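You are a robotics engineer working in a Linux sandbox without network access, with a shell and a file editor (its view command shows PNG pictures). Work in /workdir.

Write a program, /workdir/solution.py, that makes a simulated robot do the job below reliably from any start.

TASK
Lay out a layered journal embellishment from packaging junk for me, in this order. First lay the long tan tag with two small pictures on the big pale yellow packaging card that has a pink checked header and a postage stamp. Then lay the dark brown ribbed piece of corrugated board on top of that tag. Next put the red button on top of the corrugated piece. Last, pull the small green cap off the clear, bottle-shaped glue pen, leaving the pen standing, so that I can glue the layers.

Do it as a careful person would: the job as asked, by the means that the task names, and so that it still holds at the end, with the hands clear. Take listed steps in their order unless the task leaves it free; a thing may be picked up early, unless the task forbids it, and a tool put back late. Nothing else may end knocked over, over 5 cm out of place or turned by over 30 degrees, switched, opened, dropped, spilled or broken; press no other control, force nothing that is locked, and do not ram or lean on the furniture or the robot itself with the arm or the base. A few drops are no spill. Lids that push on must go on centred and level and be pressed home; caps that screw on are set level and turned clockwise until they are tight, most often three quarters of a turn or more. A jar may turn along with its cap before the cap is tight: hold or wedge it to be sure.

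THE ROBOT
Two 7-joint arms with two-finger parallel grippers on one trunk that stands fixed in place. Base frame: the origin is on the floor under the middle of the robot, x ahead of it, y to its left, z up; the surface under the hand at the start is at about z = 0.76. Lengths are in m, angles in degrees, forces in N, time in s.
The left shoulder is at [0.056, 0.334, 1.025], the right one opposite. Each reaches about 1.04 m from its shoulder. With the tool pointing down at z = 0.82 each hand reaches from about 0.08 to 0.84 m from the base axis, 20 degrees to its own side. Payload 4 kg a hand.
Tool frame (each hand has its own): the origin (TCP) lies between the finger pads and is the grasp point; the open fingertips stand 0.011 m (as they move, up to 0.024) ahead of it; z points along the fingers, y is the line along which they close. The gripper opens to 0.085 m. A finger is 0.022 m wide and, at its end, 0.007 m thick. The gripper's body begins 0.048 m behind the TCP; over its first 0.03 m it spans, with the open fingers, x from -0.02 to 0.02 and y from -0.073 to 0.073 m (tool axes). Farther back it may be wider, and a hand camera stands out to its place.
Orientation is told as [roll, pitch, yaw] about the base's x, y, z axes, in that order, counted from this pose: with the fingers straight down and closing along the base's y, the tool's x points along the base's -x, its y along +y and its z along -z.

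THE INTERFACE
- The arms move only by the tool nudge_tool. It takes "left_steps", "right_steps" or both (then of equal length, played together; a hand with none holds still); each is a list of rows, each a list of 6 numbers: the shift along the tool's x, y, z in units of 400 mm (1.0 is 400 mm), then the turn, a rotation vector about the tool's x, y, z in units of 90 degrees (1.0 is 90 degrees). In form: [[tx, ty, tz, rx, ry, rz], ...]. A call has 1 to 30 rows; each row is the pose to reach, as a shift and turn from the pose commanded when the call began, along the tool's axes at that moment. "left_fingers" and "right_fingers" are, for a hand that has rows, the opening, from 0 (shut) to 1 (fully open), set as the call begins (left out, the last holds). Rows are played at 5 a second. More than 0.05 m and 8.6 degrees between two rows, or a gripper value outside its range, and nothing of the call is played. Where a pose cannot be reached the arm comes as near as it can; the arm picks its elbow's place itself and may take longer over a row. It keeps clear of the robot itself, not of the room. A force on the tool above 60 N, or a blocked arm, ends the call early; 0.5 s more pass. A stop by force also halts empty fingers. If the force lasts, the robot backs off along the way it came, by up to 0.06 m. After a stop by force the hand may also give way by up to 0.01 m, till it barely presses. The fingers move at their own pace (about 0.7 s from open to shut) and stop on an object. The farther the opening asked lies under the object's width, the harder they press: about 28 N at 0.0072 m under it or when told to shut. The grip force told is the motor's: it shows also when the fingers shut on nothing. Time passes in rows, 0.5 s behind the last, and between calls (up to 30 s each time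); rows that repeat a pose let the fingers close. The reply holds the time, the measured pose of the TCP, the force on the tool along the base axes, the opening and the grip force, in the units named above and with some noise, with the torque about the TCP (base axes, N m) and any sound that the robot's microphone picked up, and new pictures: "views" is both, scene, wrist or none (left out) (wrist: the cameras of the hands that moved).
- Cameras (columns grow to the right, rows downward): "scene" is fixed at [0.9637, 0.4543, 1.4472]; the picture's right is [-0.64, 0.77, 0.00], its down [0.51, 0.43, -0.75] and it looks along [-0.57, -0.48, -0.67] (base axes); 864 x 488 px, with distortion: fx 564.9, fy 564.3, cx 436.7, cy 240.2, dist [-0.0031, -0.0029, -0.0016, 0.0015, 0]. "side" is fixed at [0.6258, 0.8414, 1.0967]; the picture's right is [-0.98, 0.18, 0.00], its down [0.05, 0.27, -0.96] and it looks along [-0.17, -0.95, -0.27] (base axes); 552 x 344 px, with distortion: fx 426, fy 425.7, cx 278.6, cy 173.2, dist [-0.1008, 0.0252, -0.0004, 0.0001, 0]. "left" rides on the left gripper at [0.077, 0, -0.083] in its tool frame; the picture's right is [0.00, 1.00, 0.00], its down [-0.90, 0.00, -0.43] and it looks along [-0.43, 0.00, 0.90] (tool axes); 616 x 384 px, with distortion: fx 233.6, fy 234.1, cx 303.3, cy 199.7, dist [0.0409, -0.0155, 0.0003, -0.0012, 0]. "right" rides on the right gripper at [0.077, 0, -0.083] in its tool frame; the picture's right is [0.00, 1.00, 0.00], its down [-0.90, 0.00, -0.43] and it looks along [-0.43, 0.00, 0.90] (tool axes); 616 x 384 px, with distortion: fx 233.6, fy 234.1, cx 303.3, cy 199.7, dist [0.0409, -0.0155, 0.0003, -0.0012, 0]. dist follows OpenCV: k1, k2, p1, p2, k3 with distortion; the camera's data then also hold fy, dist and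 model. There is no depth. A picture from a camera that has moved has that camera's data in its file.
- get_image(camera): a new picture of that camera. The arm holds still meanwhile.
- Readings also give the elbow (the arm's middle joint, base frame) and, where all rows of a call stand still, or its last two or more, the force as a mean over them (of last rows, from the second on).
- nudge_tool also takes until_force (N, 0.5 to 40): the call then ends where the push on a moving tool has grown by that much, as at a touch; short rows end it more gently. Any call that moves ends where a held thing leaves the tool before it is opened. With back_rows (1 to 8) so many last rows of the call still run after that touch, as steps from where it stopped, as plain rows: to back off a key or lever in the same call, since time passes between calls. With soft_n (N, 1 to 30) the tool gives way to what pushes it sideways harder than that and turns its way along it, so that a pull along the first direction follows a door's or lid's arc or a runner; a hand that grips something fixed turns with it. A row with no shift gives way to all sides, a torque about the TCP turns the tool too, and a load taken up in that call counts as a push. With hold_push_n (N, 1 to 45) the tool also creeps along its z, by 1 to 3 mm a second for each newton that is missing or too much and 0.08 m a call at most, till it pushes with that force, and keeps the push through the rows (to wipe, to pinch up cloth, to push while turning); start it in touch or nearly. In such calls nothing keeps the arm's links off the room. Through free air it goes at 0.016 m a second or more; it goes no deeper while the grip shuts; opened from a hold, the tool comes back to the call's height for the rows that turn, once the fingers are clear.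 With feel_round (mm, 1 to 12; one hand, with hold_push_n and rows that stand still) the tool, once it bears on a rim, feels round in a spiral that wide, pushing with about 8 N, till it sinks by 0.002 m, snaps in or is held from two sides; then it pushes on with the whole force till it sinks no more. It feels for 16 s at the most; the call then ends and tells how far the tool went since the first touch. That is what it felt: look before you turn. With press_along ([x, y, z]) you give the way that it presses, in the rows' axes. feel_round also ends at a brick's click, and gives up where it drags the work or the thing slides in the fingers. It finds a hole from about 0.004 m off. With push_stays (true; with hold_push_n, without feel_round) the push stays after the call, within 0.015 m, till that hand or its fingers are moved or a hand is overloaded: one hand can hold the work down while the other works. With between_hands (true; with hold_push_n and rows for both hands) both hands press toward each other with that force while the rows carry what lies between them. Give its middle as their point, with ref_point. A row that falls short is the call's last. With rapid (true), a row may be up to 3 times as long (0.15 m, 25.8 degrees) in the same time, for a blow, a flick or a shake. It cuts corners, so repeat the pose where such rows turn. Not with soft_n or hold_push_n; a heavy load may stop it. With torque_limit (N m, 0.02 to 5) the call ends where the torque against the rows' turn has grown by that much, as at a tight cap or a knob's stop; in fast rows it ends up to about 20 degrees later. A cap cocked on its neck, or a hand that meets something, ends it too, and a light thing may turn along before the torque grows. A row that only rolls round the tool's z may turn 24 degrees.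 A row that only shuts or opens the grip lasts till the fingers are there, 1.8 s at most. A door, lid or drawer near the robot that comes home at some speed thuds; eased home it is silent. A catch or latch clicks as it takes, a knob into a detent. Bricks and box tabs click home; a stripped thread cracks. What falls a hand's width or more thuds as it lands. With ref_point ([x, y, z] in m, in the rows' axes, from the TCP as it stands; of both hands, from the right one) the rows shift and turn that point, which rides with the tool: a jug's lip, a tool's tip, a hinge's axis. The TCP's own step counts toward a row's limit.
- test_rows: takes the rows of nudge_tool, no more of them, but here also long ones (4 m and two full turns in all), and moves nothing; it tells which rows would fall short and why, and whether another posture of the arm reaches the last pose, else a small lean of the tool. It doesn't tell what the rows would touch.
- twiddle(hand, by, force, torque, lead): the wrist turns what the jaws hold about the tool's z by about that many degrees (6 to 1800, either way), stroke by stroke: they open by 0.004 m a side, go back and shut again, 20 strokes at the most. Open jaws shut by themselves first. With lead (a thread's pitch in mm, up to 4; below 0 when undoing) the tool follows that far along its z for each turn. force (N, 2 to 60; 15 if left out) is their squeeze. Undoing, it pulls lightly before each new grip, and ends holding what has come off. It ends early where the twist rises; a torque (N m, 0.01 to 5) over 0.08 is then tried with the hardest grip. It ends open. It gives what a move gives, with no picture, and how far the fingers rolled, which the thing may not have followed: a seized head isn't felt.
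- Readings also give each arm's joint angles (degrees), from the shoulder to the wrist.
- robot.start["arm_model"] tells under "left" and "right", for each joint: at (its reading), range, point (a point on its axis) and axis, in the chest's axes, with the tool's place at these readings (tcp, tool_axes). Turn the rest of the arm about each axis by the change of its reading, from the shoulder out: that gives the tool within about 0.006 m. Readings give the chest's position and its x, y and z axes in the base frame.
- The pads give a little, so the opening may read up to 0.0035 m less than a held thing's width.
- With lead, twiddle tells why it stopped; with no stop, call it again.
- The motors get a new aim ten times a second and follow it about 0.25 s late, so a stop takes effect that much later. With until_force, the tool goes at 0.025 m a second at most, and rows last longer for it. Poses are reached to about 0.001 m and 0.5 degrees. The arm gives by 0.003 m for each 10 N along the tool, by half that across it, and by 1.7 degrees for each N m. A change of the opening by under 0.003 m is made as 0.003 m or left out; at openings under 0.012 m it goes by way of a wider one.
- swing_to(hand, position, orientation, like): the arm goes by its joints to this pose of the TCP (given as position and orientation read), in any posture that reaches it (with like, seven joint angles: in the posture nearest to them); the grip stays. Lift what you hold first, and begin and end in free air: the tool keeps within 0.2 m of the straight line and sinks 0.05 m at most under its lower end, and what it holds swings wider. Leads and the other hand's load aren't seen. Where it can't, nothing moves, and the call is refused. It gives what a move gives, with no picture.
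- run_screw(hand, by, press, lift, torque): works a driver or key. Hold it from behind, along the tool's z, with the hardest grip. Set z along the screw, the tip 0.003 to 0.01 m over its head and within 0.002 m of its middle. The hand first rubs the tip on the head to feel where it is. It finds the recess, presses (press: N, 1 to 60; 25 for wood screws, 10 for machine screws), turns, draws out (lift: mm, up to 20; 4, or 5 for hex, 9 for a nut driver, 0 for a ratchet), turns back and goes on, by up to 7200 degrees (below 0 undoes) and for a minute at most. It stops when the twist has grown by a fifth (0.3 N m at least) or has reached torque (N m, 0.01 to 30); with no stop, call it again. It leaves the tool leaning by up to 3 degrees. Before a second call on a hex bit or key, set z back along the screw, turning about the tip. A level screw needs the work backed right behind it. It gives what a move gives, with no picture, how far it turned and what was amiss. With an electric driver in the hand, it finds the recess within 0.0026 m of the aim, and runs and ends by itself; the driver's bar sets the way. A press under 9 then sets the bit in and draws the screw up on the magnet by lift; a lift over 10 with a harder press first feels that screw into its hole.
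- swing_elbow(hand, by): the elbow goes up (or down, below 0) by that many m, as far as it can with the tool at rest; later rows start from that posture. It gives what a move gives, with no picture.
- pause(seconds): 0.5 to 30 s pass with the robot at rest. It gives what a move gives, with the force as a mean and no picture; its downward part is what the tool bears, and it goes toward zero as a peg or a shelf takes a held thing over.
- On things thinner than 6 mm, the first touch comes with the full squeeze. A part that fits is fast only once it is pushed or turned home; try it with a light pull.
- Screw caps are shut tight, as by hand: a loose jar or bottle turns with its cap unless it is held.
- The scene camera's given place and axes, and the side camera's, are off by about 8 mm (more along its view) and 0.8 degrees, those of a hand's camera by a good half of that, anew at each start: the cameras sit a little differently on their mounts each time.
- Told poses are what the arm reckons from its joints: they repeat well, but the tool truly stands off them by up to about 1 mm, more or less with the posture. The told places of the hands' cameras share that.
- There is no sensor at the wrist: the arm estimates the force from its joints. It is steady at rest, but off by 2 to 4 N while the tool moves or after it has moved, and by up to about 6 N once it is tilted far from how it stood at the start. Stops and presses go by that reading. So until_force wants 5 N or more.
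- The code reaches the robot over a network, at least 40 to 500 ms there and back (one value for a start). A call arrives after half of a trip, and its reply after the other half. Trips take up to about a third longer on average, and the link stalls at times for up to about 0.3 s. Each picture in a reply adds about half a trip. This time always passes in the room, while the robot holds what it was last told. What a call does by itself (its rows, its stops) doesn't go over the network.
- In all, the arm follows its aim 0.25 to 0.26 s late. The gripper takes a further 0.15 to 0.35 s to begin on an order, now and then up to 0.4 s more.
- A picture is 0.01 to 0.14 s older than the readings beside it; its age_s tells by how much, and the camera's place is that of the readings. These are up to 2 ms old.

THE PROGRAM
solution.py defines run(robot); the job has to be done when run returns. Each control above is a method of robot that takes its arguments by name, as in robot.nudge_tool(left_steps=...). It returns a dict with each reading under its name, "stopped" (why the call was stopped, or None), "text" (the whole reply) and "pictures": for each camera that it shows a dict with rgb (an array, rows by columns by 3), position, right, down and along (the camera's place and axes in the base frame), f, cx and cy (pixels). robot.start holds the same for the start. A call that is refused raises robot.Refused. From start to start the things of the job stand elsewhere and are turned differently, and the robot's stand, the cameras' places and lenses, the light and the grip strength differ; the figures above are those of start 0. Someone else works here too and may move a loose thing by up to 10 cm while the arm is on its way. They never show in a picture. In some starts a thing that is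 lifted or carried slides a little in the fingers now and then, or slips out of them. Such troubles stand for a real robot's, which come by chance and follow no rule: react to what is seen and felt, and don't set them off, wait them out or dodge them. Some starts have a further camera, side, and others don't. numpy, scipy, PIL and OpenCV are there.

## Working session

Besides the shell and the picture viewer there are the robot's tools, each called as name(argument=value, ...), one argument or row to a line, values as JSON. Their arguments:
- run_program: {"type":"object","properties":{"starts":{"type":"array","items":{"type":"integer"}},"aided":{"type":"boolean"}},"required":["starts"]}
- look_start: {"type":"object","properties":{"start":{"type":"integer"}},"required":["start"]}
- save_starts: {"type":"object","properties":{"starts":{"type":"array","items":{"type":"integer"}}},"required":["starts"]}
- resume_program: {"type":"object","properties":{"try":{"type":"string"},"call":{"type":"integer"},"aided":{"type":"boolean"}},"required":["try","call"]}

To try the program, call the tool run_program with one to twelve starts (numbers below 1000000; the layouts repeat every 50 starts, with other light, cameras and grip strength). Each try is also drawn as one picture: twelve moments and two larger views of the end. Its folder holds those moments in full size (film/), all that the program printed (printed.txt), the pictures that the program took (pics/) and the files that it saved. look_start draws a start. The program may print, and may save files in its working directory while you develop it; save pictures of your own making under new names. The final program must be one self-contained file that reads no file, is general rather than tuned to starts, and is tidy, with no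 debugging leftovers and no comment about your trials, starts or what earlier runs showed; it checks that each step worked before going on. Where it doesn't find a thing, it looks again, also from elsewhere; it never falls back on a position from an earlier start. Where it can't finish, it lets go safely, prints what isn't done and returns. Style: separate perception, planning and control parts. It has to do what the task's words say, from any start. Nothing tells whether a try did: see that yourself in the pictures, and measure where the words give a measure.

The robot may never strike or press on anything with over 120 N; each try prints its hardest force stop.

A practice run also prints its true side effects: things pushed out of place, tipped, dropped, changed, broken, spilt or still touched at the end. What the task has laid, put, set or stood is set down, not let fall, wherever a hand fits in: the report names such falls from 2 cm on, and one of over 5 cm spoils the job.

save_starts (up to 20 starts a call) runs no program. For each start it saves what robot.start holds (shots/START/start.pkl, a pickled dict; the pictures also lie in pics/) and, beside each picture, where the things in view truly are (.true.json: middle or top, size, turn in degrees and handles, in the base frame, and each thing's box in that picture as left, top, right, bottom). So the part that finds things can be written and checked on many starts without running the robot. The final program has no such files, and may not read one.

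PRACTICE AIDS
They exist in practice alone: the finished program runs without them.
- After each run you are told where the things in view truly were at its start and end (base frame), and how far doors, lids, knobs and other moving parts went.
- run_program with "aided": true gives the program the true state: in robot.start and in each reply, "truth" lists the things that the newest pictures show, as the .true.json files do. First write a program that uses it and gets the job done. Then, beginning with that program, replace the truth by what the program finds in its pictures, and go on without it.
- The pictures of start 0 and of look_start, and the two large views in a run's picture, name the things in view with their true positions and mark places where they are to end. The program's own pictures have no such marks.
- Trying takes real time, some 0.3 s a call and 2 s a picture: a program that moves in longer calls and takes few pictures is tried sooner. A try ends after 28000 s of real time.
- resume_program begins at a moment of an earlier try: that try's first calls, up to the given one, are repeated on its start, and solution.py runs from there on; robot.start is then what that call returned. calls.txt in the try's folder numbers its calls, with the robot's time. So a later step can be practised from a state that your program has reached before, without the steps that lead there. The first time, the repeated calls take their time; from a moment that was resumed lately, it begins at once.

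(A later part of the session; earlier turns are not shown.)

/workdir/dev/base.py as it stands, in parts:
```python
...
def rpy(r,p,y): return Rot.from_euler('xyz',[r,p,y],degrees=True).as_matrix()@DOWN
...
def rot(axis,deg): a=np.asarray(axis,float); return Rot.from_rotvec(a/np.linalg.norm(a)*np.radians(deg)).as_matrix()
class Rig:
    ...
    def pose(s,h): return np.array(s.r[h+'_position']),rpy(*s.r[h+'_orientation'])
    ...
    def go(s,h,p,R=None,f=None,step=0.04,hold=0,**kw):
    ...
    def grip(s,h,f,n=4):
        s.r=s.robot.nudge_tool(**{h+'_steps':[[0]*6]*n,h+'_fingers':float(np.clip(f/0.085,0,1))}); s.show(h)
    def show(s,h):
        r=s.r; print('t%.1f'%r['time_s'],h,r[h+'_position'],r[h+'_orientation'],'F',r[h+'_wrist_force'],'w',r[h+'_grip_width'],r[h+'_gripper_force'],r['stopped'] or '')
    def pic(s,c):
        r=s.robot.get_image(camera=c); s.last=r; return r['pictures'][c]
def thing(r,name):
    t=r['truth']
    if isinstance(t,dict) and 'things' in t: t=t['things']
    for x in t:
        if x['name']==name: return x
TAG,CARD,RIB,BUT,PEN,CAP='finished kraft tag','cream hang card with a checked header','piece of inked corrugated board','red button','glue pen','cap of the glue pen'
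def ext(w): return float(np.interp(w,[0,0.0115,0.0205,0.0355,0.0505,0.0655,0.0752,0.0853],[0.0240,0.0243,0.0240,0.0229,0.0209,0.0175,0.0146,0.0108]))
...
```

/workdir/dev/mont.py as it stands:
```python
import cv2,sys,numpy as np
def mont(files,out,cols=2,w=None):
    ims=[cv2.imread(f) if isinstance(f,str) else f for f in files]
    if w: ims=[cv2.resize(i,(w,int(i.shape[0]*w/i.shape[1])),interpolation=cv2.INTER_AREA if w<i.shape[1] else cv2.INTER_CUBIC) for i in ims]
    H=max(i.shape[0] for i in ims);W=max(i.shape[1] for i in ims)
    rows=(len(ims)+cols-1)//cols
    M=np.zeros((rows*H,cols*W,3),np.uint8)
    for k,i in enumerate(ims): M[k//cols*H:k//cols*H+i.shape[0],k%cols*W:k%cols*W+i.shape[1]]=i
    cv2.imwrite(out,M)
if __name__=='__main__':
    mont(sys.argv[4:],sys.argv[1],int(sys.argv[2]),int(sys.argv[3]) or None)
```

run_program(
  starts=[0],
  aided=true,
)

```text
start 0: the program ran to its end; ended at 85 s after 57 calls; force stops 0; side effects: none; picture: runs/004_start0/film.png
truly, at the start (base frame, m): finished kraft tag middle [0.383, -0.174, 0.761], turned -24.0 degrees; cream hang card with a checked header middle [0.677, 0.145, 0.762], turned -85.0 degrees; piece of inked corrugated board middle [0.406, 0.082, 0.761], turned -157.0 degrees; red button middle [0.518, 0.261, 0.761], turned 160.0 degrees; glue pen middle [0.736, 0.032, 0.818], turned -116.0 degrees; blue button middle [0.465, 0.27, 0.761], turned -90.0 degrees; barcode flap of the game carton middle [0.639, 0.352, 0.772], turned to -0.0 degrees (shut -5.0, open 150.0); blue side tab of the game carton middle [0.667, 0.269, 0.772], turned to -0.0 degrees (shut -5.0, open 150.0); strip of white gauze middle [0.595, -0.28, 0.761], its own corners [[0.573, -0.21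, 0.761], [0.581, -0.355, 0.76], [0.617, -0.353, 0.76], [0.607, -0.206, 0.762]], 96% lying open; long white offcut middle [0.674, 0.436, 0.76], turned -89.0 degrees; plain white card middle [0.703, 0.157, 0.76], turned -97.0 degrees; rose-gold stapler middle [0.679, -0.061, 0.774], turned 13.0 degrees; staple magazine middle [0.677, -0.05, 0.774], turned to -0.0 degrees (shut 0.0, open 4.0); strip of peeled liner middle [0.7, -0.18, 0.76], turned -90.0 degrees; stapler arm middle [0.68, -0.028, 0.774], turned to -0.0 degrees (shut 0.0, open 7.0); cap of the glue pen middle [0.735, 0.031, 0.871], turned -116.0 degrees
truly, at the end (base frame, m): finished kraft tag middle [0.386, -0.25, 0.761], turned -28.0 degrees; cream hang card with a checked header middle [0.677, 0.145, 0.762], turned -85.0 degrees; piece of inked corrugated board middle [0.411, 0.083, 0.761], turned -158.0 degrees; red button middle [0.641, 0.142, 0.763], turned 165.0 degrees; glue pen middle [0.736, 0.032, 0.818], turned -116.0 degrees; plain white card middle [0.703, 0.157, 0.76], turned -97.0 degrees; windmill postage stamp middle [0.753, 0.177, 0.763], turned -86.0 degrees; cap of the glue pen middle [0.735, 0.031, 0.871], turned -116.0 degrees; blue side tab of the game carton middle [0.667, 0.269, 0.771], turned to -0.1 degrees (shut -5.0, open 150.0); plum-headed sticker card sealed in its sleeve middle [0.774, 0.177, 0.761], turned -132.0 degrees; aged tan card middle [0.739, 0.035, 0.761], turned -134.0 degrees; stapler arm middle [0.68, -0.028, 0.774], turned to -0.0 degrees (shut 0.0, open 7.0); strip of tape backing middle [0.762, 0.023, 0.762], its own corners [[0.753, 0.034, 0.763], [0.763, 0.008, 0.762], [0.771, 0.01, 0.762], [0.759, 0.038, 0.763]], 100% lying open; thin torn strip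 middle [0.792, 0.051, 0.76], its own corners [[0.779, 0.07, 0.76], [0.796, 0.027, 0.76], [0.799, 0.027, 0.76], [0.797, 0.053, 0.76]], 100% lying open; staple magazine middle [0.677, -0.05, 0.774], turned to -0.0 degrees (shut 0.0, open 4.0); brown kraft card middle [0.71, -0.039, 0.76], turned -56.0 degrees
truly, parts that move: barcode flap of the game carton turns from -5 (shut) to 150 (open) degrees: -0 at the start, -0.1 to -0 on the way, -0.1 at the end; blue side tab of the game carton turns from -5 (shut) to 150 (open) degrees: -0 at the start, -0.1 to -0 on the way, -0.1 at the end; staple magazine turns from 0 (shut) to 4 (open) degrees: -0 at the start, -0 to -0 on the way, -0 at the end; stapler arm turns from 0 (shut) to 7 (open) degrees: -0 at the start, -0 to -0 on the way, -0 at the end
tool got
    {'name': 'piece of inked corrugated board', 'centre': [0.411, 0.083, 0.761], 'size': [0.049, 0.099, 0.004], 'yaw': -158.0, 'tilt': 1, 'foot_top_z': [0.758, 0.764]}
t58.4 left [0.6399, 0.1418, 0.7848] [-0.3, -0.2, 5.1] F [1.9, 0.1, 1.7] w 0.0505 0.1 
t60.1 left [0.6397, 0.1415, 0.8495] [0.1, 0.0, 5.0] F [1.9, 1.6, 0.3] w 0.0505 0.1 
    {'name': 'piece of inked corrugated board', 'centre': [0.411, 0.083, 0.761], 'size': [0.049, 0.099, 0.004], 'yaw': -158.0, 'tilt': 1, 'foot_top_z': [0.758, 0.764]}
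t62.5 left [0.5181, 0.2606, 0.8309] [0.0, 0.1, 0.2] F [1.2, -0.5, 0.3] w 0.0352 0.0 
t63.6 left [0.5178, 0.2612, 0.7903] [0.1, 0.1, -0.3] F [1.2, 0.6, 0.1] w 0.0352 0.0 
t65.5 left [0.5189, 0.2612, 0.7831] [0.1, 0.0, -0.3] F [-0.6, 0.7, 3.0] w 0.0352 0.1 stopped in row 6 (left hand): the force on the tool changed by as much as was asked; the commanded pose now lies on the row's line, as far along as the tool got
t66.9 left [0.5178, 0.2607, 0.7849] [0.1, 0.0, 0.2] F [0.2, -0.3, 0.9] w 0.0352 0.0 
t69.8 left [0.5178, 0.2607, 0.7849] [0.1, 0.0, 0.2] F [0.1, -0.3, 1.0] w 0.0155 20.2 
    {'name': 'red button', 'centre': [0.518, 0.261, 0.762], 'size': [0.016, 0.016, 0.003], 'yaw': 160.0, 'tilt': 1, 'foot_top_z': [0.76, 0.763]}
t72.0 left [0.5181, 0.2617, 0.83] [0.1, 0.0, 0.3] F [0.9, 0.3, -1.4] w 0.0155 19.7 
    {'name': 'red button', 'centre': [0.519, 0.261, 0.807], 'size': [0.016, 0.016, 0.003], 'yaw': 160.0, 'tilt': 1, 'foot_top_z': [0.805, 0.808]}
t74.9 left [0.6394, 0.1408, 0.8297] [-0.4, 0.1, 4.8] F [0.5, 1.5, 0.9] w 0.0155 19.8 
    {'name': 'red button', 'centre': [0.64, 0.141, 0.807], 'size': [0.016, 0.016, 0.003], 'yaw': 165.0, 'tilt': 1, 'foot_top_z': [0.805, 0.809]}
t76.5 left [0.6397, 0.1421, 0.8012] [0.3, 0.0, 4.8] F [1.2, 1.9, 0.3] w 0.0155 19.6 
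t79.4 left [0.6398, 0.1427, 0.7856] [0.3, 0.0, 4.8] F [1.3, 1.0, 3.4] w 0.0155 20.0 stopped in row 11 (left hand): the force on the tool changed by as much as was asked; the commanded pose now lies on the row's line, as far along as the tool got
    {'name': 'red button', 'centre': [0.64, 0.143, 0.763], 'size': [0.016, 0.016, 0.003], 'yaw': 165.0, 'tilt': 1, 'foot_top_z': [0.761, 0.764]}
t82.0 left [0.6397, 0.1427, 0.7857] [-0.1, -0.3, 4.8] F [1.3, 0.8, 1.8] w 0.0248 0.1 
t83.6 left [0.6396, 0.1414, 0.8498] [0.0, 0.5, 5.3] F [0.6, 0.3, 0.0] w 0.0248 0.0 
    {'name': 'red button', 'centre': [0.641, 0.142, 0.763], 'size': [0.016, 0.016, 0.003], 'yaw': 165.0, 'tilt': 1, 'foot_top_z': [0.761, 0.765]}
```

```bash
cd /workdir; R=runs/004_start0; cut -c1-190 $R/printed.txt | head -36; ls $R/pics/*.png | tr '\n' ' '; python3 dev/mont.py /tmp/a.png 3 0 $(ls $R/pics/*.png | grep -v 000_ | head -12)
```

```text
t2.0 right [0.3825, -0.1739, 0.8299] [-0.1, 0.1, -24.1] F [-0.1, 0.0, -0.5] w 0.0785 0.1 
t3.4 right [0.3833, -0.1742, 0.7815] [0.1, 0.0, -23.6] F [-0.1, -1.2, 1.2] w 0.0785 0.1 
t5.5 right [0.3835, -0.1732, 0.7745] [0.0, 0.0, -24.2] F [-1.4, 0.1, 1.4] w 0.0785 0.9 stopped in row 7 (right hand): the force on the tool changed by as much as was asked; the commanded pos
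t6.9 right [0.383, -0.1748, 0.7788] [0.1, 0.0, -24.2] F [-1.0, 1.1, 0.0] w 0.0785 0.0 
t9.7 right [0.383, -0.1747, 0.7793] [-0.1, 0.0, -24.2] F [-0.2, -0.4, 2.4] w 0.0607 1.0 
    {'name': 'finished kraft tag', 'centre': [0.386, -0.25, 0.761], 'size': [0.152, 0.065, 0.003], 'yaw': -28.0, 'tilt': 0, 'foot_top_z': [0.76, 0.763]}
t12.2 right [0.3827, -0.1743, 0.8296] [0.1, -0.1, -23.7] F [-0.4, -0.2, 0.5] w 0.0605 0.1 
    {'name': 'finished kraft tag', 'centre': [0.386, -0.25, 0.761], 'size': [0.152, 0.065, 0.003], 'yaw': -28.0, 'tilt': 0, 'foot_top_z': [0.76, 0.763]}
t16.6 right [0.6257, 0.1259, 0.8292] [0.0, -0.2, 3.5] F [0.5, -1.0, 0.1] w 0.0605 0.1 
    {'name': 'finished kraft tag', 'centre': [0.386, -0.25, 0.761], 'size': [0.152, 0.065, 0.003], 'yaw': -28.0, 'tilt': 0, 'foot_top_z': [0.76, 0.763]}
t18.0 right [0.629, 0.1289, 0.8202] [0.3, -0.6, 4.0] F [-0.3, 0.0, 0.0] w 0.0605 0.1 
t25.8 right [0.632, 0.1348, 0.7801] [0.4, -0.8, 4.5] F [-0.2, -1.8, 2.6] w 0.0605 0.1 
    {'name': 'finished kraft tag', 'centre': [0.386, -0.25, 0.761], 'size': [0.152, 0.065, 0.003], 'yaw': -28.0, 'tilt': 0, 'foot_top_z': [0.76, 0.763]}
t28.4 right [0.6323, 0.1347, 0.7796] [0.6, -0.7, 4.5] F [-0.8, -1.1, 1.0] w 0.0755 0.3 
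t29.9 right [0.6327, 0.1348, 0.7895] [0.6, -1.0, 4.5] F [-0.6, -0.8, 0.3] w 0.0755 0.0 
    {'name': 'finished kraft tag', 'centre': [0.386, -0.25, 0.761], 'size': [0.152, 0.065, 0.003], 'yaw': -28.0, 'tilt': 0, 'foot_top_z': [0.76, 0.763]}
t34.5 right [0.4013, -0.251, 0.9496] [0.0, 0.1, 0.5] F [-0.2, 1.1, 0.0] w 0.0755 0.1 
t37.7 left [0.4061, 0.0817, 0.83] [0.2, 0.0, -80.0] F [0.8, 0.7, 0.9] w 0.0605 0.1 
t39.1 left [0.4052, 0.0819, 0.7868] [-0.3, -0.2, -79.8] F [1.3, 0.4, 0.1] w 0.0605 0.1 
t41.1 left [0.4059, 0.082, 0.7791] [-0.2, -0.2, -79.8] F [0.1, 0.8, 1.3] w 0.0605 0.0 stopped in row 6 (left hand): the force on the tool changed by as much as was asked; the commanded pose 
t42.5 left [0.4053, 0.0826, 0.7831] [0.2, 0.1, -80.3] F [1.2, 0.6, -0.7] w 0.0605 0.1 
t45.4 left [0.4056, 0.0812, 0.7861] [0.2, 0.0, -80.3] F [-0.2, 0.9, 5.9] w 0.0288 0.3 
    {'name': 'piece of inked corrugated board', 'centre': [0.411, 0.082, 0.761], 'size': [0.049, 0.099, 0.004], 'yaw': -158.0, 'tilt': 1, 'foot_top_z': [0.758, 0.764]}
t47.6 left [0.4066, 0.0829, 0.8275] [0.0, 0.4, -79.8] F [0.5, 0.1, -0.2] w 0.0285 0.0 
    {'name': 'piece of inked corrugated board', 'centre': [0.411, 0.083, 0.761], 'size': [0.049, 0.099, 0.004], 'yaw': -158.0, 'tilt': 1, 'foot_top_z': [0.758, 0.764]}
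t51.6 left [0.6401, 0.1421, 0.829] [0.1, 0.3, 4.7] F [0.2, 1.0, -0.2] w 0.0285 0.1 
    {'name': 'piece of inked corrugated board', 'centre': [0.411, 0.083, 0.761], 'size': [0.049, 0.099, 0.004], 'yaw': -158.0, 'tilt': 1, 'foot_top_z': [0.758, 0.764]}
t53.3 left [0.6395, 0.1414, 0.7956] [-0.3, -0.2, 5.0] F [1.3, 1.1, 1.4] w 0.0285 0.0 
t55.9 left [0.6399, 0.1418, 0.7848] [-0.3, -0.2, 5.1] F [1.7, 0.2, 2.8] w 0.0285 0.6 stopped in row 9 (left hand): the force on the tool changed by as much as was asked; the commanded pose n
    {'name': 'piece of inked corrugated board', 'centre': [0.411, 0.083, 0.761], 'size': [0.049, 0.099, 0.004], 'yaw': -158.0, 'tilt': 1, 'foot_top_z': [0.758, 0.764]}
t58.4 left [0.6399, 0.1418, 0.7848] [-0.3, -0.2, 5.1] F [1.9, 0.1, 1.7] w 0.0505 0.1 
t60.1 left [0.6397, 0.1415, 0.8495] [0.1, 0.0, 5.0] F [1.9, 1.6, 0.3] w 0.0505 0.1 
    {'name': 'piece of inked corrugated board', 'centre': [0.411, 0.083, 0.761], 'size': [0.049, 0.099, 0.004], 'yaw': -158.0, 'tilt': 1, 'foot_top_z': [0.758, 0.764]}
t62.5 left [0.5181, 0.2606, 0.8309] [0.0, 0.1, 0.2] F [1.2, -0.5, 0.3] w 0.0352 0.0 
t63.6 left [0.5178, 0.2612, 0.7903] [0.1, 0.1, -0.3] F [1.2, 0.6, 0.1] w 0.0352 0.0 
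t65.5 left [0.5189, 0.2612, 0.7831] [0.1, 0.0, -0.3] F [-0.6, 0.7, 3.0] w 0.0352 0.1 stopped in row 6 (left hand): the force on the tool changed by as much as was asked; the commanded pose n
runs/004_start0/pics/000_left.png runs/004_start0/pics/000_right.png runs/004_start0/pics/000_scene.png runs/004_start0/pics/000_side.png runs/004_start0/pics/006_right.png runs/004_start0/pics/008_right.png runs/004_start0/pics/011_right.png runs/004_start0/pics/012_side.png runs/004_start0/pics/014_right.png runs/004_start0/pics/020_right.png runs/004_start0/pics/023_right.png runs/004_start0/pics/031_left.png runs/004_start0/pics/033_left.png runs/004_start0/pics/036_left.png runs/004_start0/pics/037_side.png runs/004_start0/pics/039_left.png runs/004_start0/pics/043_left.png runs/004_start0/pics/047_left.png runs/004_start0/pics/053_left.png runs/004_start0/pics/056_left.png runs/004_start0/pics/058_left.png runs/004_start0/pics/059_side.png runs/004_start0/pics/062_left.png runs/004_start0/pics/065_left.png runs/004_start0/pics/069_left.png runs/004_start0/pics/070_side.png 
```

View /tmp/a.png

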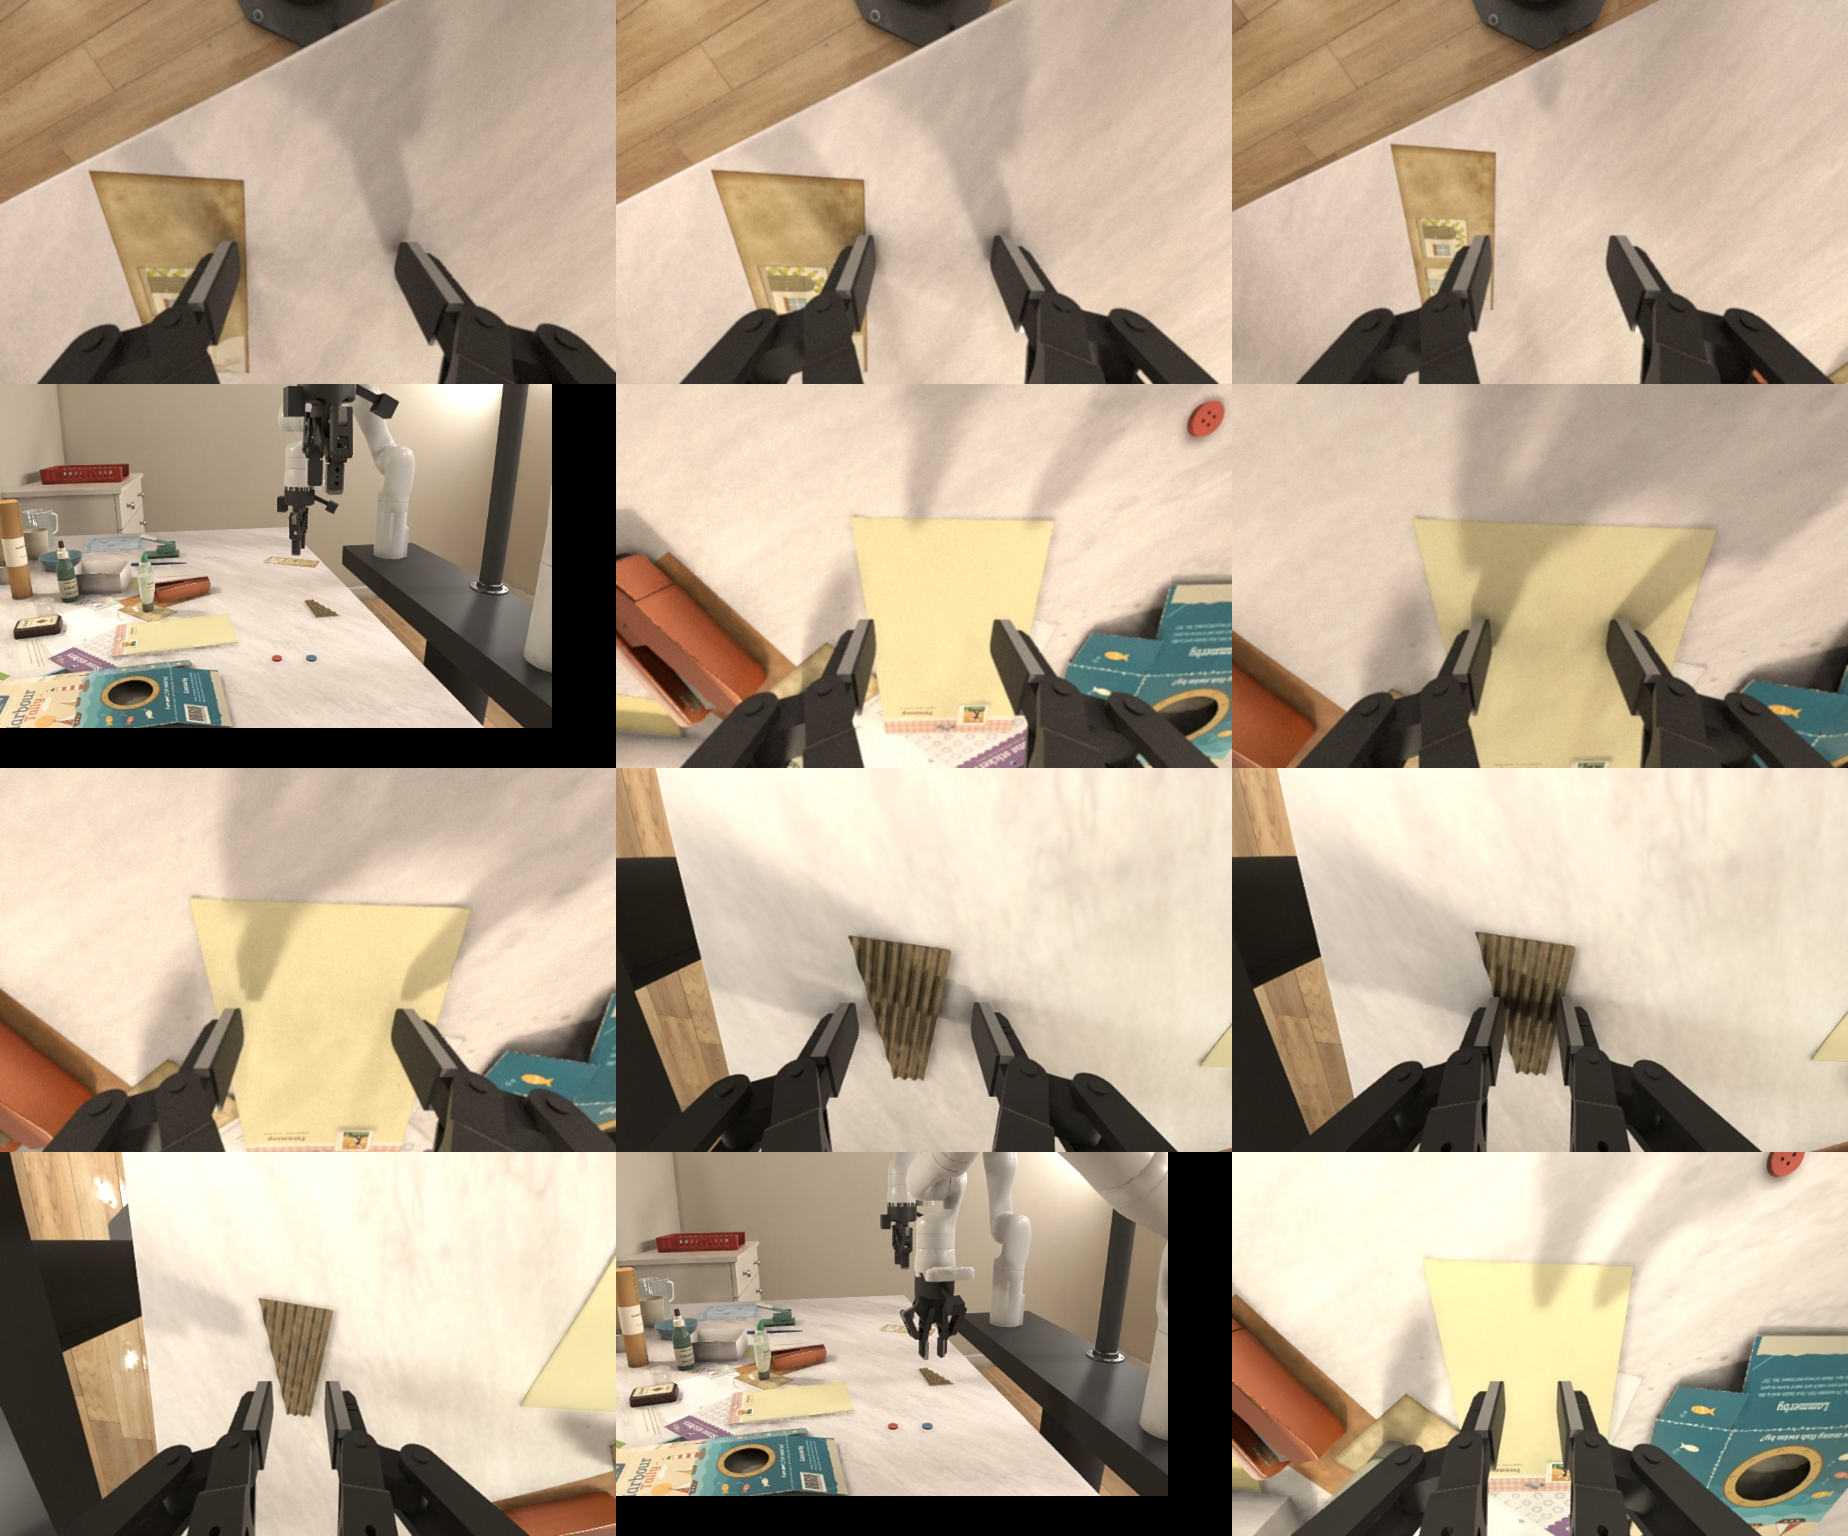

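```bash
cd /workdir; sed -i "s/r\['stopped'\] or '')/(r['stopped'] or '')[:50])/" dev/base.py; cat >> dev/base.py <<'E'
def brief(g,h,name):
    g.pic(h); x=thing(g.last,name); print('    ',name[:12],x and (x['centre'],x['yaw'],x['tilt'],x['foot_top_z'],[k for k in x if k not in('name','centre','size','yaw','tilt','foot_top_z')])); return x
E
cat > dev/e3.py <<'E'
def trial(g,h,name,dyaw,w0,w,wc,pitch,press,back=0.0):
    x=brief(g,h,name)
    for k in range(2):
        xy=np.array(x['centre'][:2]); yaw=(x['yaw']+dyaw+90)%180-90
        R=rot([0,0,1],yaw)@rpy(0,pitch,0)
        s,c=np.sin(np.radians(abs(pitch))),np.cos(np.radians(pitch))
        def tcp(z,w):
            tip=np.array([*xy,z]); return tip-R@np.array([0.011*np.sign(-pitch)*(1 if pitch else 0),0,ext(w)])
        p=tcp(0.76,w)
        g.go(h,p+[0,0,0.02],R,f=w0,hold=1)
        x=brief(g,h,name)
    print('TRIAL',name,w0,wc,pitch,press)
    g.go(h,p+[0,0,0.005],R,hold=1)
    g.go(h,p-[0,0,0.01],R,step=0.002,until_force=5)
    z=g.pose(h)[0][2]+(ext(w)-ext(w0))*c
    p[2]=z-press
    g.go(h,p,R,hold=1)
    g.grip(h,wc,5)
    brief(g,h,name)
    g.go(h,p+[0,0,0.02],R,step=0.005)
    brief(g,h,name)
    g.go(h,p+[0,0.03,0.02],R); g.go(h,p+[0,0,0.02],R)
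    brief(g,h,name)
    g.go(h,p-[0,0,0.01],R,step=0.002,until_force=5)
    g.grip(h,w0,4)
    g.go(h,p+[0,0,0.04],R,step=0.02)
def run(robot):
    g=Rig(robot)
    trial(g,'right',TAG,0,0.076,0.065,0.062,0,0.001)
    trial(g,'right',TAG,0,0.076,0.065,0.058,0,0.001)
    trial(g,'right',TAG,0,0.076,0.065,0.062,-25,0.001)
    g.pic('side')
    g.go('right',[0.4,-0.25,0.95],rpy(0,0,0))
    trial(g,'left',RIB,78,0.055,0.037,0.033,0,0.001)
    trial(g,'left',RIB,78,0.055,0.037,0.028,0,0.002)
    trial(g,'left',RIB,78,0.055,0.037,0.033,-15,0.001)
    g.pic('side')
E
cat dev/base.py dev/e3.py > solution.py
```

```text
(no output)
```

run_program(
  starts=[0],
  aided=true,
)

```text
start 0: the program ran to its end; ended at 138 s after 111 calls; force stops 0; side effects: none; picture: runs/005_start0/film.png
truly, at the start (base frame, m): finished kraft tag middle [0.383, -0.174, 0.761], turned -24.0 degrees; cream hang card with a checked header middle [0.677, 0.145, 0.762], turned -85.0 degrees; piece of inked corrugated board middle [0.406, 0.082, 0.761], turned -157.0 degrees; red button middle [0.518, 0.261, 0.761], turned 160.0 degrees; glue pen middle [0.736, 0.032, 0.818], turned -116.0 degrees; blue button middle [0.465, 0.27, 0.761], turned -90.0 degrees; barcode flap of the game carton middle [0.639, 0.352, 0.772], turned to -0.0 degrees (shut -5.0, open 150.0); blue side tab of the game carton middle [0.667, 0.269, 0.772], turned to -0.0 degrees (shut -5.0, open 150.0); strip of white gauze middle [0.595, -0.28, 0.761], its own corners [[0.573, -0.21, 0.761], [0.581, -0.355, 0.76], [0.617, -0.353, 0.76], [0.607, -0.206, 0.762]], 96% lying open; long white offcut middle [0.674, 0.436, 0.76], turned -89.0 degrees; plain white card middle [0.703, 0.157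, 0.76], turned -97.0 degrees; rose-gold stapler middle [0.679, -0.061, 0.774], turned 13.0 degrees; staple magazine middle [0.677, -0.05, 0.774], turned to -0.0 degrees (shut 0.0, open 4.0); strip of peeled liner middle [0.7, -0.18, 0.76], turned -90.0 degrees; stapler arm middle [0.68, -0.028, 0.774], turned to -0.0 degrees (shut 0.0, open 7.0); cap of the glue pen middle [0.735, 0.031, 0.871], turned -116.0 degrees
truly, at the end (base frame, m): finished kraft tag middle [0.385, -0.171, 0.761], turned -25.0 degrees; cream hang card with a checked header middle [0.677, 0.145, 0.762], turned -85.0 degrees; piece of inked corrugated board middle [0.425, 0.084, 0.761], turned -164.0 degrees; red button middle [0.518, 0.261, 0.761], turned 160.0 degrees; glue pen middle [0.736, 0.032, 0.818], turned -116.0 degrees; blue button middle [0.465, 0.27, 0.761], turned -90.0 degrees; strip of white gauze middle [0.595, -0.28, 0.761], its own corners [[0.573, -0.21, 0.761], [0.581, -0.355, 0.76], [0.617, -0.353, 0.76], [0.607, -0.206, 0.762]], 96% lying open; stapler arm middle [0.68, -0.028, 0.774], turned to -0.0 degrees (shut 0.0, open 7.0); staple magazine middle [0.677, -0.05, 0.774], turned to -0.0 degrees (shut 0.0, open 4.0); plain white card middle [0.703, 0.157, 0.76], turned -97.0 degrees; rose-gold stapler middle [0.679, -0.061, 0.774], turned 13.0 degrees; short white slip of paper middle [0.55, -0.45, 0.76], its own corners [[0.541, -0.439, 0.76], [0.557, -0.461, 0.76], [0.562, -0.458, 0.76], [0.562, -0.458, 0.76]], 100% lying open; blue side tab of the game carton middle [0.667, 0.269, 0.772], turned to -0.0 degrees (shut -5.0, open 150.0); brown kraft card middle [0.71, -0.039, 0.76], turned -56.0 degrees; cap of the glue pen middle [0.735, 0.031, 0.871], turned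 -116.0 degrees; aged tan card middle [0.739, 0.035, 0.761], turned -135.0 degrees
truly, parts that move: barcode flap of the game carton turns from -5 (shut) to 150 (open) degrees: -0 at the start, -0 to -0 on the way, -0 at the end; blue side tab of the game carton turns from -5 (shut) to 150 (open) degrees: -0 at the start, -0 to -0 on the way, -0 at the end; staple magazine turns from 0 (shut) to 4 (open) degrees: -0 at the start, -0 to -0 on the way, -0 at the end; stapler arm turns from 0 (shut) to 7 (open) degrees: -0 at the start, -0 to -0 on the way, -0 at the end
, 1.0, 10.2] w 0.0288 3.1 
     piece of ink ([0.418, 0.083, 0.761], -164.0, 1, [0.758, 0.764], [])
t106.8 left [0.4112, 0.0844, 0.7953] [-0.1, -0.1, -83.1] F [1.3, 0.7, -1.4] w 0.0275 0.1 
     piece of ink ([0.419, 0.084, 0.761], -164.0, 1, [0.758, 0.764], [])
t108.3 left [0.4112, 0.1127, 0.8012] [-0.1, -0.2, -83.2] F [1.7, -0.7, 0.2] w 0.0275 0.0 
t109.3 left [0.4105, 0.0836, 0.7998] [-0.1, 0.6, -82.6] F [2.4, 0.5, 0.8] w 0.0275 0.1 
     piece of ink ([0.419, 0.084, 0.761], -164.0, 1, [0.758, 0.764], [])
t112.4 left [0.4114, 0.0829, 0.7864] [0.2, 0.0, -82.7] F [0.9, 1.6, 2.9] w 0.0275 0.0 stopped in row 9 (left hand): the force on the too
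t114.7 left [0.4114, 0.0829, 0.7864] [0.2, 0.0, -82.7] F [1.0, 1.5, 2.4] w 0.0555 0.0 
t115.9 left [0.4114, 0.0831, 0.821] [0.2, 0.0, -83.3] F [2.2, -0.6, -0.3] w 0.0555 0.0 
     piece of ink ([0.419, 0.084, 0.761], -164.0, 1, [0.758, 0.764], [])
t117.9 left [0.4183, 0.079, 0.804] [-0.3, -14.8, -85.9] F [0.0, 0.0, 0.3] w 0.0555 0.0 
     piece of ink ([0.419, 0.084, 0.761], -164.0, 1, [0.758, 0.764], [])
t119.5 left [0.42, 0.0794, 0.805] [0.0, -15.2, -85.9] F [0.2, -0.2, -1.1] w 0.0555 0.0 
     piece of ink ([0.419, 0.084, 0.761], -164.0, 1, [0.758, 0.764], [])
TRIAL piece of inked corrugated board 0.055 0.033 -15 0.001
t121.1 left [0.4189, 0.0793, 0.7899] [0.0, -15.2, -85.9] F [1.1, -0.9, 1.3] w 0.0555 0.1 
t123.1 left [0.4189, 0.079, 0.7822] [0.0, -15.2, -85.9] F [-0.4, -0.2, 1.9] w 0.0555 0.8 stopped in row 6 (left hand): the force on the too
t124.2 left [0.4198, 0.0798, 0.7837] [-0.3, -14.8, -85.8] F [-0.5, -0.9, 0.0] w 0.0555 0.1 
t126.6 left [0.421, 0.0799, 0.7853] [0.1, -14.8, -86.3] F [1.9, -1.1, 2.5] w 0.0345 4.1 
     piece of ink ([0.426, 0.085, 0.761], -164.0, 1, [0.758, 0.764], [])
t128.7 left [0.4185, 0.0784, 0.8023] [0.0, -14.8, -85.9] F [1.3, 0.4, -0.9] w 0.0345 3.3 
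     piece of ink ([0.424, 0.084, 0.778], -164.0, 2, [0.774, 0.781], [])
t130.2 left [0.419, 0.1095, 0.8041] [-0.1, -15.0, -85.9] F [0.7, -0.7, 0.0] w 0.0345 3.4 
t131.2 left [0.4197, 0.0795, 0.8041] [-0.1, -14.9, -85.9] F [1.3, 1.2, -1.1] w 0.0345 3.5 
     piece of ink ([0.425, 0.085, 0.78], -164.0, 1, [0.777, 0.783], [])
t134.7 left [0.4195, 0.0791, 0.7853] [-0.1, -15.1, -85.9] F [0.5, 0.5, 1.8] w 0.0345 3.3 stopped in row 12 (left hand): the force on the to
t136.7 left [0.4196, 0.0791, 0.7853] [-0.1, -15.1, -85.9] F [0.5, 0.6, 1.6] w 0.0548 0.1 
t137.9 left [0.4194, 0.08, 0.8245] [0.1, -15.1, -86.4] F [0.6, -0.7, -0.9] w 0.0548 0.0
```

```bash
cd /workdir; R=$(ls -d runs/* | tail -1); cut -c1-150 $R/printed.txt | awk '/TRIAL/{n=0} {n++; if(n!=2 && n!=9 && n!=10 && n<16) print}'
```

```text
     finished kra ([0.383, -0.174, 0.761], -24.0, 0, [0.76, 0.763], [])
     finished kra ([0.383, -0.174, 0.761], -24.0, 0, [0.76, 0.763], [])
t4.3 right [0.3838, -0.1742, 0.7978] [0.2, 0.0, -24.2] F [-0.3, -0.3, -0.3] w 0.0765 0.1 
     finished kra ([0.383, -0.174, 0.761], -24.0, 0, [0.76, 0.763], [])
TRIAL finished kraft tag 0.076 0.062 0 0.001
t8.1 right [0.3835, -0.173, 0.7744] [-0.2, 0.2, -24.2] F [-1.6, -0.5, 1.5] w 0.0765 0.1 stopped in row 7 (right hand): the force on the to
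t9.2 right [0.3833, -0.1742, 0.7765] [0.3, 0.0, -23.7] F [-1.3, -0.5, 0.9] w 0.0765 0.0 
t11.6 right [0.3829, -0.1754, 0.778] [0.0, 0.0, -23.7] F [-1.2, -1.4, 5.8] w 0.0628 1.6 
     finished kra ([0.383, -0.173, 0.761], -24.0, 0, [0.76, 0.763], [])
t13.6 right [0.3832, -0.173, 0.7955] [0.3, -0.1, -24.2] F [-0.4, -0.2, -0.7] w 0.0625 0.1 
     finished kra ([0.383, -0.173, 0.761], -24.0, 0, [0.76, 0.763], [])
     finished kra ([0.383, -0.173, 0.761], -24.0, 0, [0.76, 0.763], [])
t19.5 right [0.3833, -0.1737, 0.7793] [0.2, 0.0, -24.2] F [-1.1, 0.1, 1.3] w 0.0625 0.4 stopped in row 11 (right hand): the force on the t
t21.3 right [0.3832, -0.174, 0.7794] [0.1, 0.0, -23.8] F [0.1, -0.3, 0.6] w 0.0765 0.3 
t22.4 right [0.3831, -0.1742, 0.8163] [-0.2, 0.0, -24.3] F [-0.4, -0.6, 0.5] w 0.0765 0.1 
     finished kra ([0.383, -0.173, 0.761], -24.0, 0, [0.76, 0.763], [])
TRIAL finished kraft tag 0.076 0.058 0 0.001
t29.4 right [0.3832, -0.1731, 0.7743] [-0.2, 0.1, -24.3] F [-2.3, -0.3, 3.4] w 0.0765 0.2 stopped in row 7 (right hand): the force on the to
t30.6 right [0.383, -0.1725, 0.7769] [0.1, -0.4, -23.7] F [-2.5, -0.3, 1.4] w 0.0765 0.0 
t33.2 right [0.3833, -0.1719, 0.7798] [-0.3, -0.3, -23.8] F [-1.7, 0.4, 2.7] w 0.0585 0.6 stopped in row 5 (right hand): the held thing left
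     finished kra ([0.383, -0.172, 0.761], -24.0, 0, [0.76, 0.763], [])
t35.2 right [0.3829, -0.1738, 0.7958] [0.1, 0.0, -24.2] F [-1.3, -0.7, -1.3] w 0.0585 0.1 
     finished kra ([0.383, -0.172, 0.761], -24.0, 0, [0.76, 0.763], [])
     finished kra ([0.383, -0.172, 0.761], -24.0, 0, [0.76, 0.763], [])
t41.1 right [0.3828, -0.1724, 0.7802] [0.0, 0.1, -24.2] F [0.2, 1.1, 2.3] w 0.0585 0.1 stopped in row 11 (right hand): the force on the t
t43.1 right [0.3833, -0.1734, 0.7799] [0.0, 0.1, -24.2] F [0.3, 0.2, -0.1] w 0.0765 0.0 
t44.3 right [0.3826, -0.1728, 0.817] [-0.2, -0.4, -23.7] F [-1.3, 0.1, -0.2] w 0.0765 0.1 
     finished kra ([0.383, -0.172, 0.761], -24.0, 0, [0.76, 0.763], [])
TRIAL finished kraft tag 0.076 0.062 -25 0.001
t52.2 right [0.3852, -0.1735, 0.7775] [0.0, -24.7, -23.9] F [-0.4, -0.4, 1.6] w 0.0765 0.4 stopped in row 7 (right hand): the force on the to
t53.3 right [0.3855, -0.1722, 0.7791] [0.3, -25.3, -23.9] F [-1.2, 0.3, 0.1] w 0.0765 0.1 
t55.9 right [0.3844, -0.1737, 0.7809] [0.0, -25.0, -24.0] F [-2.6, -1.6, 6.0] w 0.0635 2.9 stopped in row 5 (right hand): the held thing left
     finished kra ([0.383, -0.171, 0.761], -24.0, 0, [0.76, 0.763], [])
t58.1 right [0.3863, -0.1722, 0.7983] [-0.1, -25.0, -24.0] F [-0.5, -1.3, -0.7] w 0.0625 0.1 
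     finished kra ([0.384, -0.172, 0.761], -24.0, 0, [0.76, 0.763], [])
     finished kra ([0.384, -0.172, 0.761], -24.0, 0, [0.76, 0.763], [])
t63.9 right [0.3851, -0.1733, 0.7815] [-0.1, -25.0, -24.0] F [-1.9, 1.2, 1.0] w 0.0628 0.4 stopped in row 11 (right hand): the force on the t
t65.9 right [0.3857, -0.1726, 0.7814] [0.3, -25.2, -24.2] F [-0.7, -0.2, -0.3] w 0.0765 0.0 
t67.1 right [0.3853, -0.1735, 0.8197] [-0.2, -25.0, -23.9] F [-1.2, 0.0, -0.4] w 0.0765 0.1 
t70.2 right [0.4007, -0.2496, 0.9501] [0.4, 0.3, 0.2] F [-0.3, -2.0, 0.4] w 0.0765 0.1 
TRIAL piece of inked corrugated board 0.055 0.033 0 0.001
t79.2 left [0.4061, 0.0818, 0.7799] [0.0, 0.0, -79.0] F [0.9, 0.2, 2.7] w 0.0553 0.1 stopped in row 7 (left hand): the force on the too
t80.4 left [0.4061, 0.0815, 0.7813] [0.0, 0.0, -79.0] F [1.7, 0.5, 1.4] w 0.0553 0.1 
t82.8 left [0.406, 0.0813, 0.783] [0.0, 0.0, -79.1] F [2.3, 0.2, 2.8] w 0.0375 18.1 
     piece of ink ([0.411, 0.082, 0.761], -161.0, 2, [0.758, 0.764], [])
t84.9 left [0.4057, 0.082, 0.8003] [0.0, -0.1, -78.6] F [1.1, 0.4, -1.5] w 0.0375 18.3 
     piece of ink ([0.411, 0.083, 0.779], -161.0, 2, [0.775, 0.782], [])
     piece of ink ([0.41, 0.083, 0.779], -161.0, 2, [0.775, 0.782], [])
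t90.7 left [0.4063, 0.082, 0.7831] [-0.2, 0.1, -79.0] F [1.9, 0.3, 2.7] w 0.0375 18.1 stopped in row 11 (left hand): the force on the to
t92.7 left [0.4063, 0.082, 0.7831] [-0.2, 0.1, -79.0] F [2.0, 0.3, 2.1] w 0.0555 0.1 
t93.9 left [0.4059, 0.0827, 0.822] [0.4, -0.1, -79.0] F [1.0, 0.4, -0.9] w 0.0555 0.1 
     piece of ink ([0.411, 0.083, 0.761], -161.0, 1, [0.758, 0.764], [])
TRIAL piece of inked corrugated board 0.055 0.028 0 0.002
t101.2 left [0.4107, 0.0826, 0.7799] [0.0, -0.1, -83.0] F [0.3, 0.8, 2.3] w 0.0555 0.3 stopped in row 8 (left hand): the force on the too
t102.3 left [0.4109, 0.0827, 0.7809] [0.0, -0.1, -83.0] F [0.8, 0.9, 0.0] w 0.0555 0.0 
t104.8 left [0.4108, 0.0819, 0.7857] [0.4, 0.1, -82.8] F [-2.6, 1.0, 10.2] w 0.0288 3.1 
     piece of ink ([0.418, 0.083, 0.761], -164.0, 1, [0.758, 0.764], [])
t106.8 left [0.4112, 0.0844, 0.7953] [-0.1, -0.1, -83.1] F [1.3, 0.7, -1.4] w 0.0275 0.1 
     piece of ink ([0.419, 0.084, 0.761], -164.0, 1, [0.758, 0.764], [])
     piece of ink ([0.419, 0.084, 0.761], -164.0, 1, [0.758, 0.764], [])
t112.4 left [0.4114, 0.0829, 0.7864] [0.2, 0.0, -82.7] F [0.9, 1.6, 2.9] w 0.0275 0.0 stopped in row 9 (left hand): the force on the too
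t114.7 left [0.4114, 0.0829, 0.7864] [0.2, 0.0, -82.7] F [1.0, 1.5, 2.4] w 0.0555 0.0 
t115.9 left [0.4114, 0.0831, 0.821] [0.2, 0.0, -83.3] F [2.2, -0.6, -0.3] w 0.0555 0.0 
     piece of ink ([0.419, 0.084, 0.761], -164.0, 1, [0.758, 0.764], [])
TRIAL piece of inked corrugated board 0.055 0.033 -15 0.001
t123.1 left [0.4189, 0.079, 0.7822] [0.0, -15.2, -85.9] F [-0.4, -0.2, 1.9] w 0.0555 0.8 stopped in row 6 (left hand): the force on the too
t124.2 left [0.4198, 0.0798, 0.7837] [-0.3, -14.8, -85.8] F [-0.5, -0.9, 0.0] w 0.0555 0.1 
t126.6 left [0.421, 0.0799, 0.7853] [0.1, -14.8, -86.3] F [1.9, -1.1, 2.5] w 0.0345 4.1 
     piece of ink ([0.426, 0.085, 0.761], -164.0, 1, [0.758, 0.764], [])
t128.7 left [0.4185, 0.0784, 0.8023] [0.0, -14.8, -85.9] F [1.3, 0.4, -0.9] w 0.0345 3.3 
     piece of ink ([0.424, 0.084, 0.778], -164.0, 2, [0.774, 0.781], [])
     piece of ink ([0.425, 0.085, 0.78], -164.0, 1, [0.777, 0.783], [])
t134.7 left [0.4195, 0.0791, 0.7853] [-0.1, -15.1, -85.9] F [0.5, 0.5, 1.8] w 0.0345 3.3 stopped in row 12 (left hand): the force on the to
t136.7 left [0.4196, 0.0791, 0.7853] [-0.1, -15.1, -85.9] F [0.5, 0.6, 1.6] w 0.0548 0.1 
t137.9 left [0.4194, 0.08, 0.8245] [0.1, -15.1, -86.4] F [0.6, -0.7, -0.9] w 0.0548 0.0 
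```

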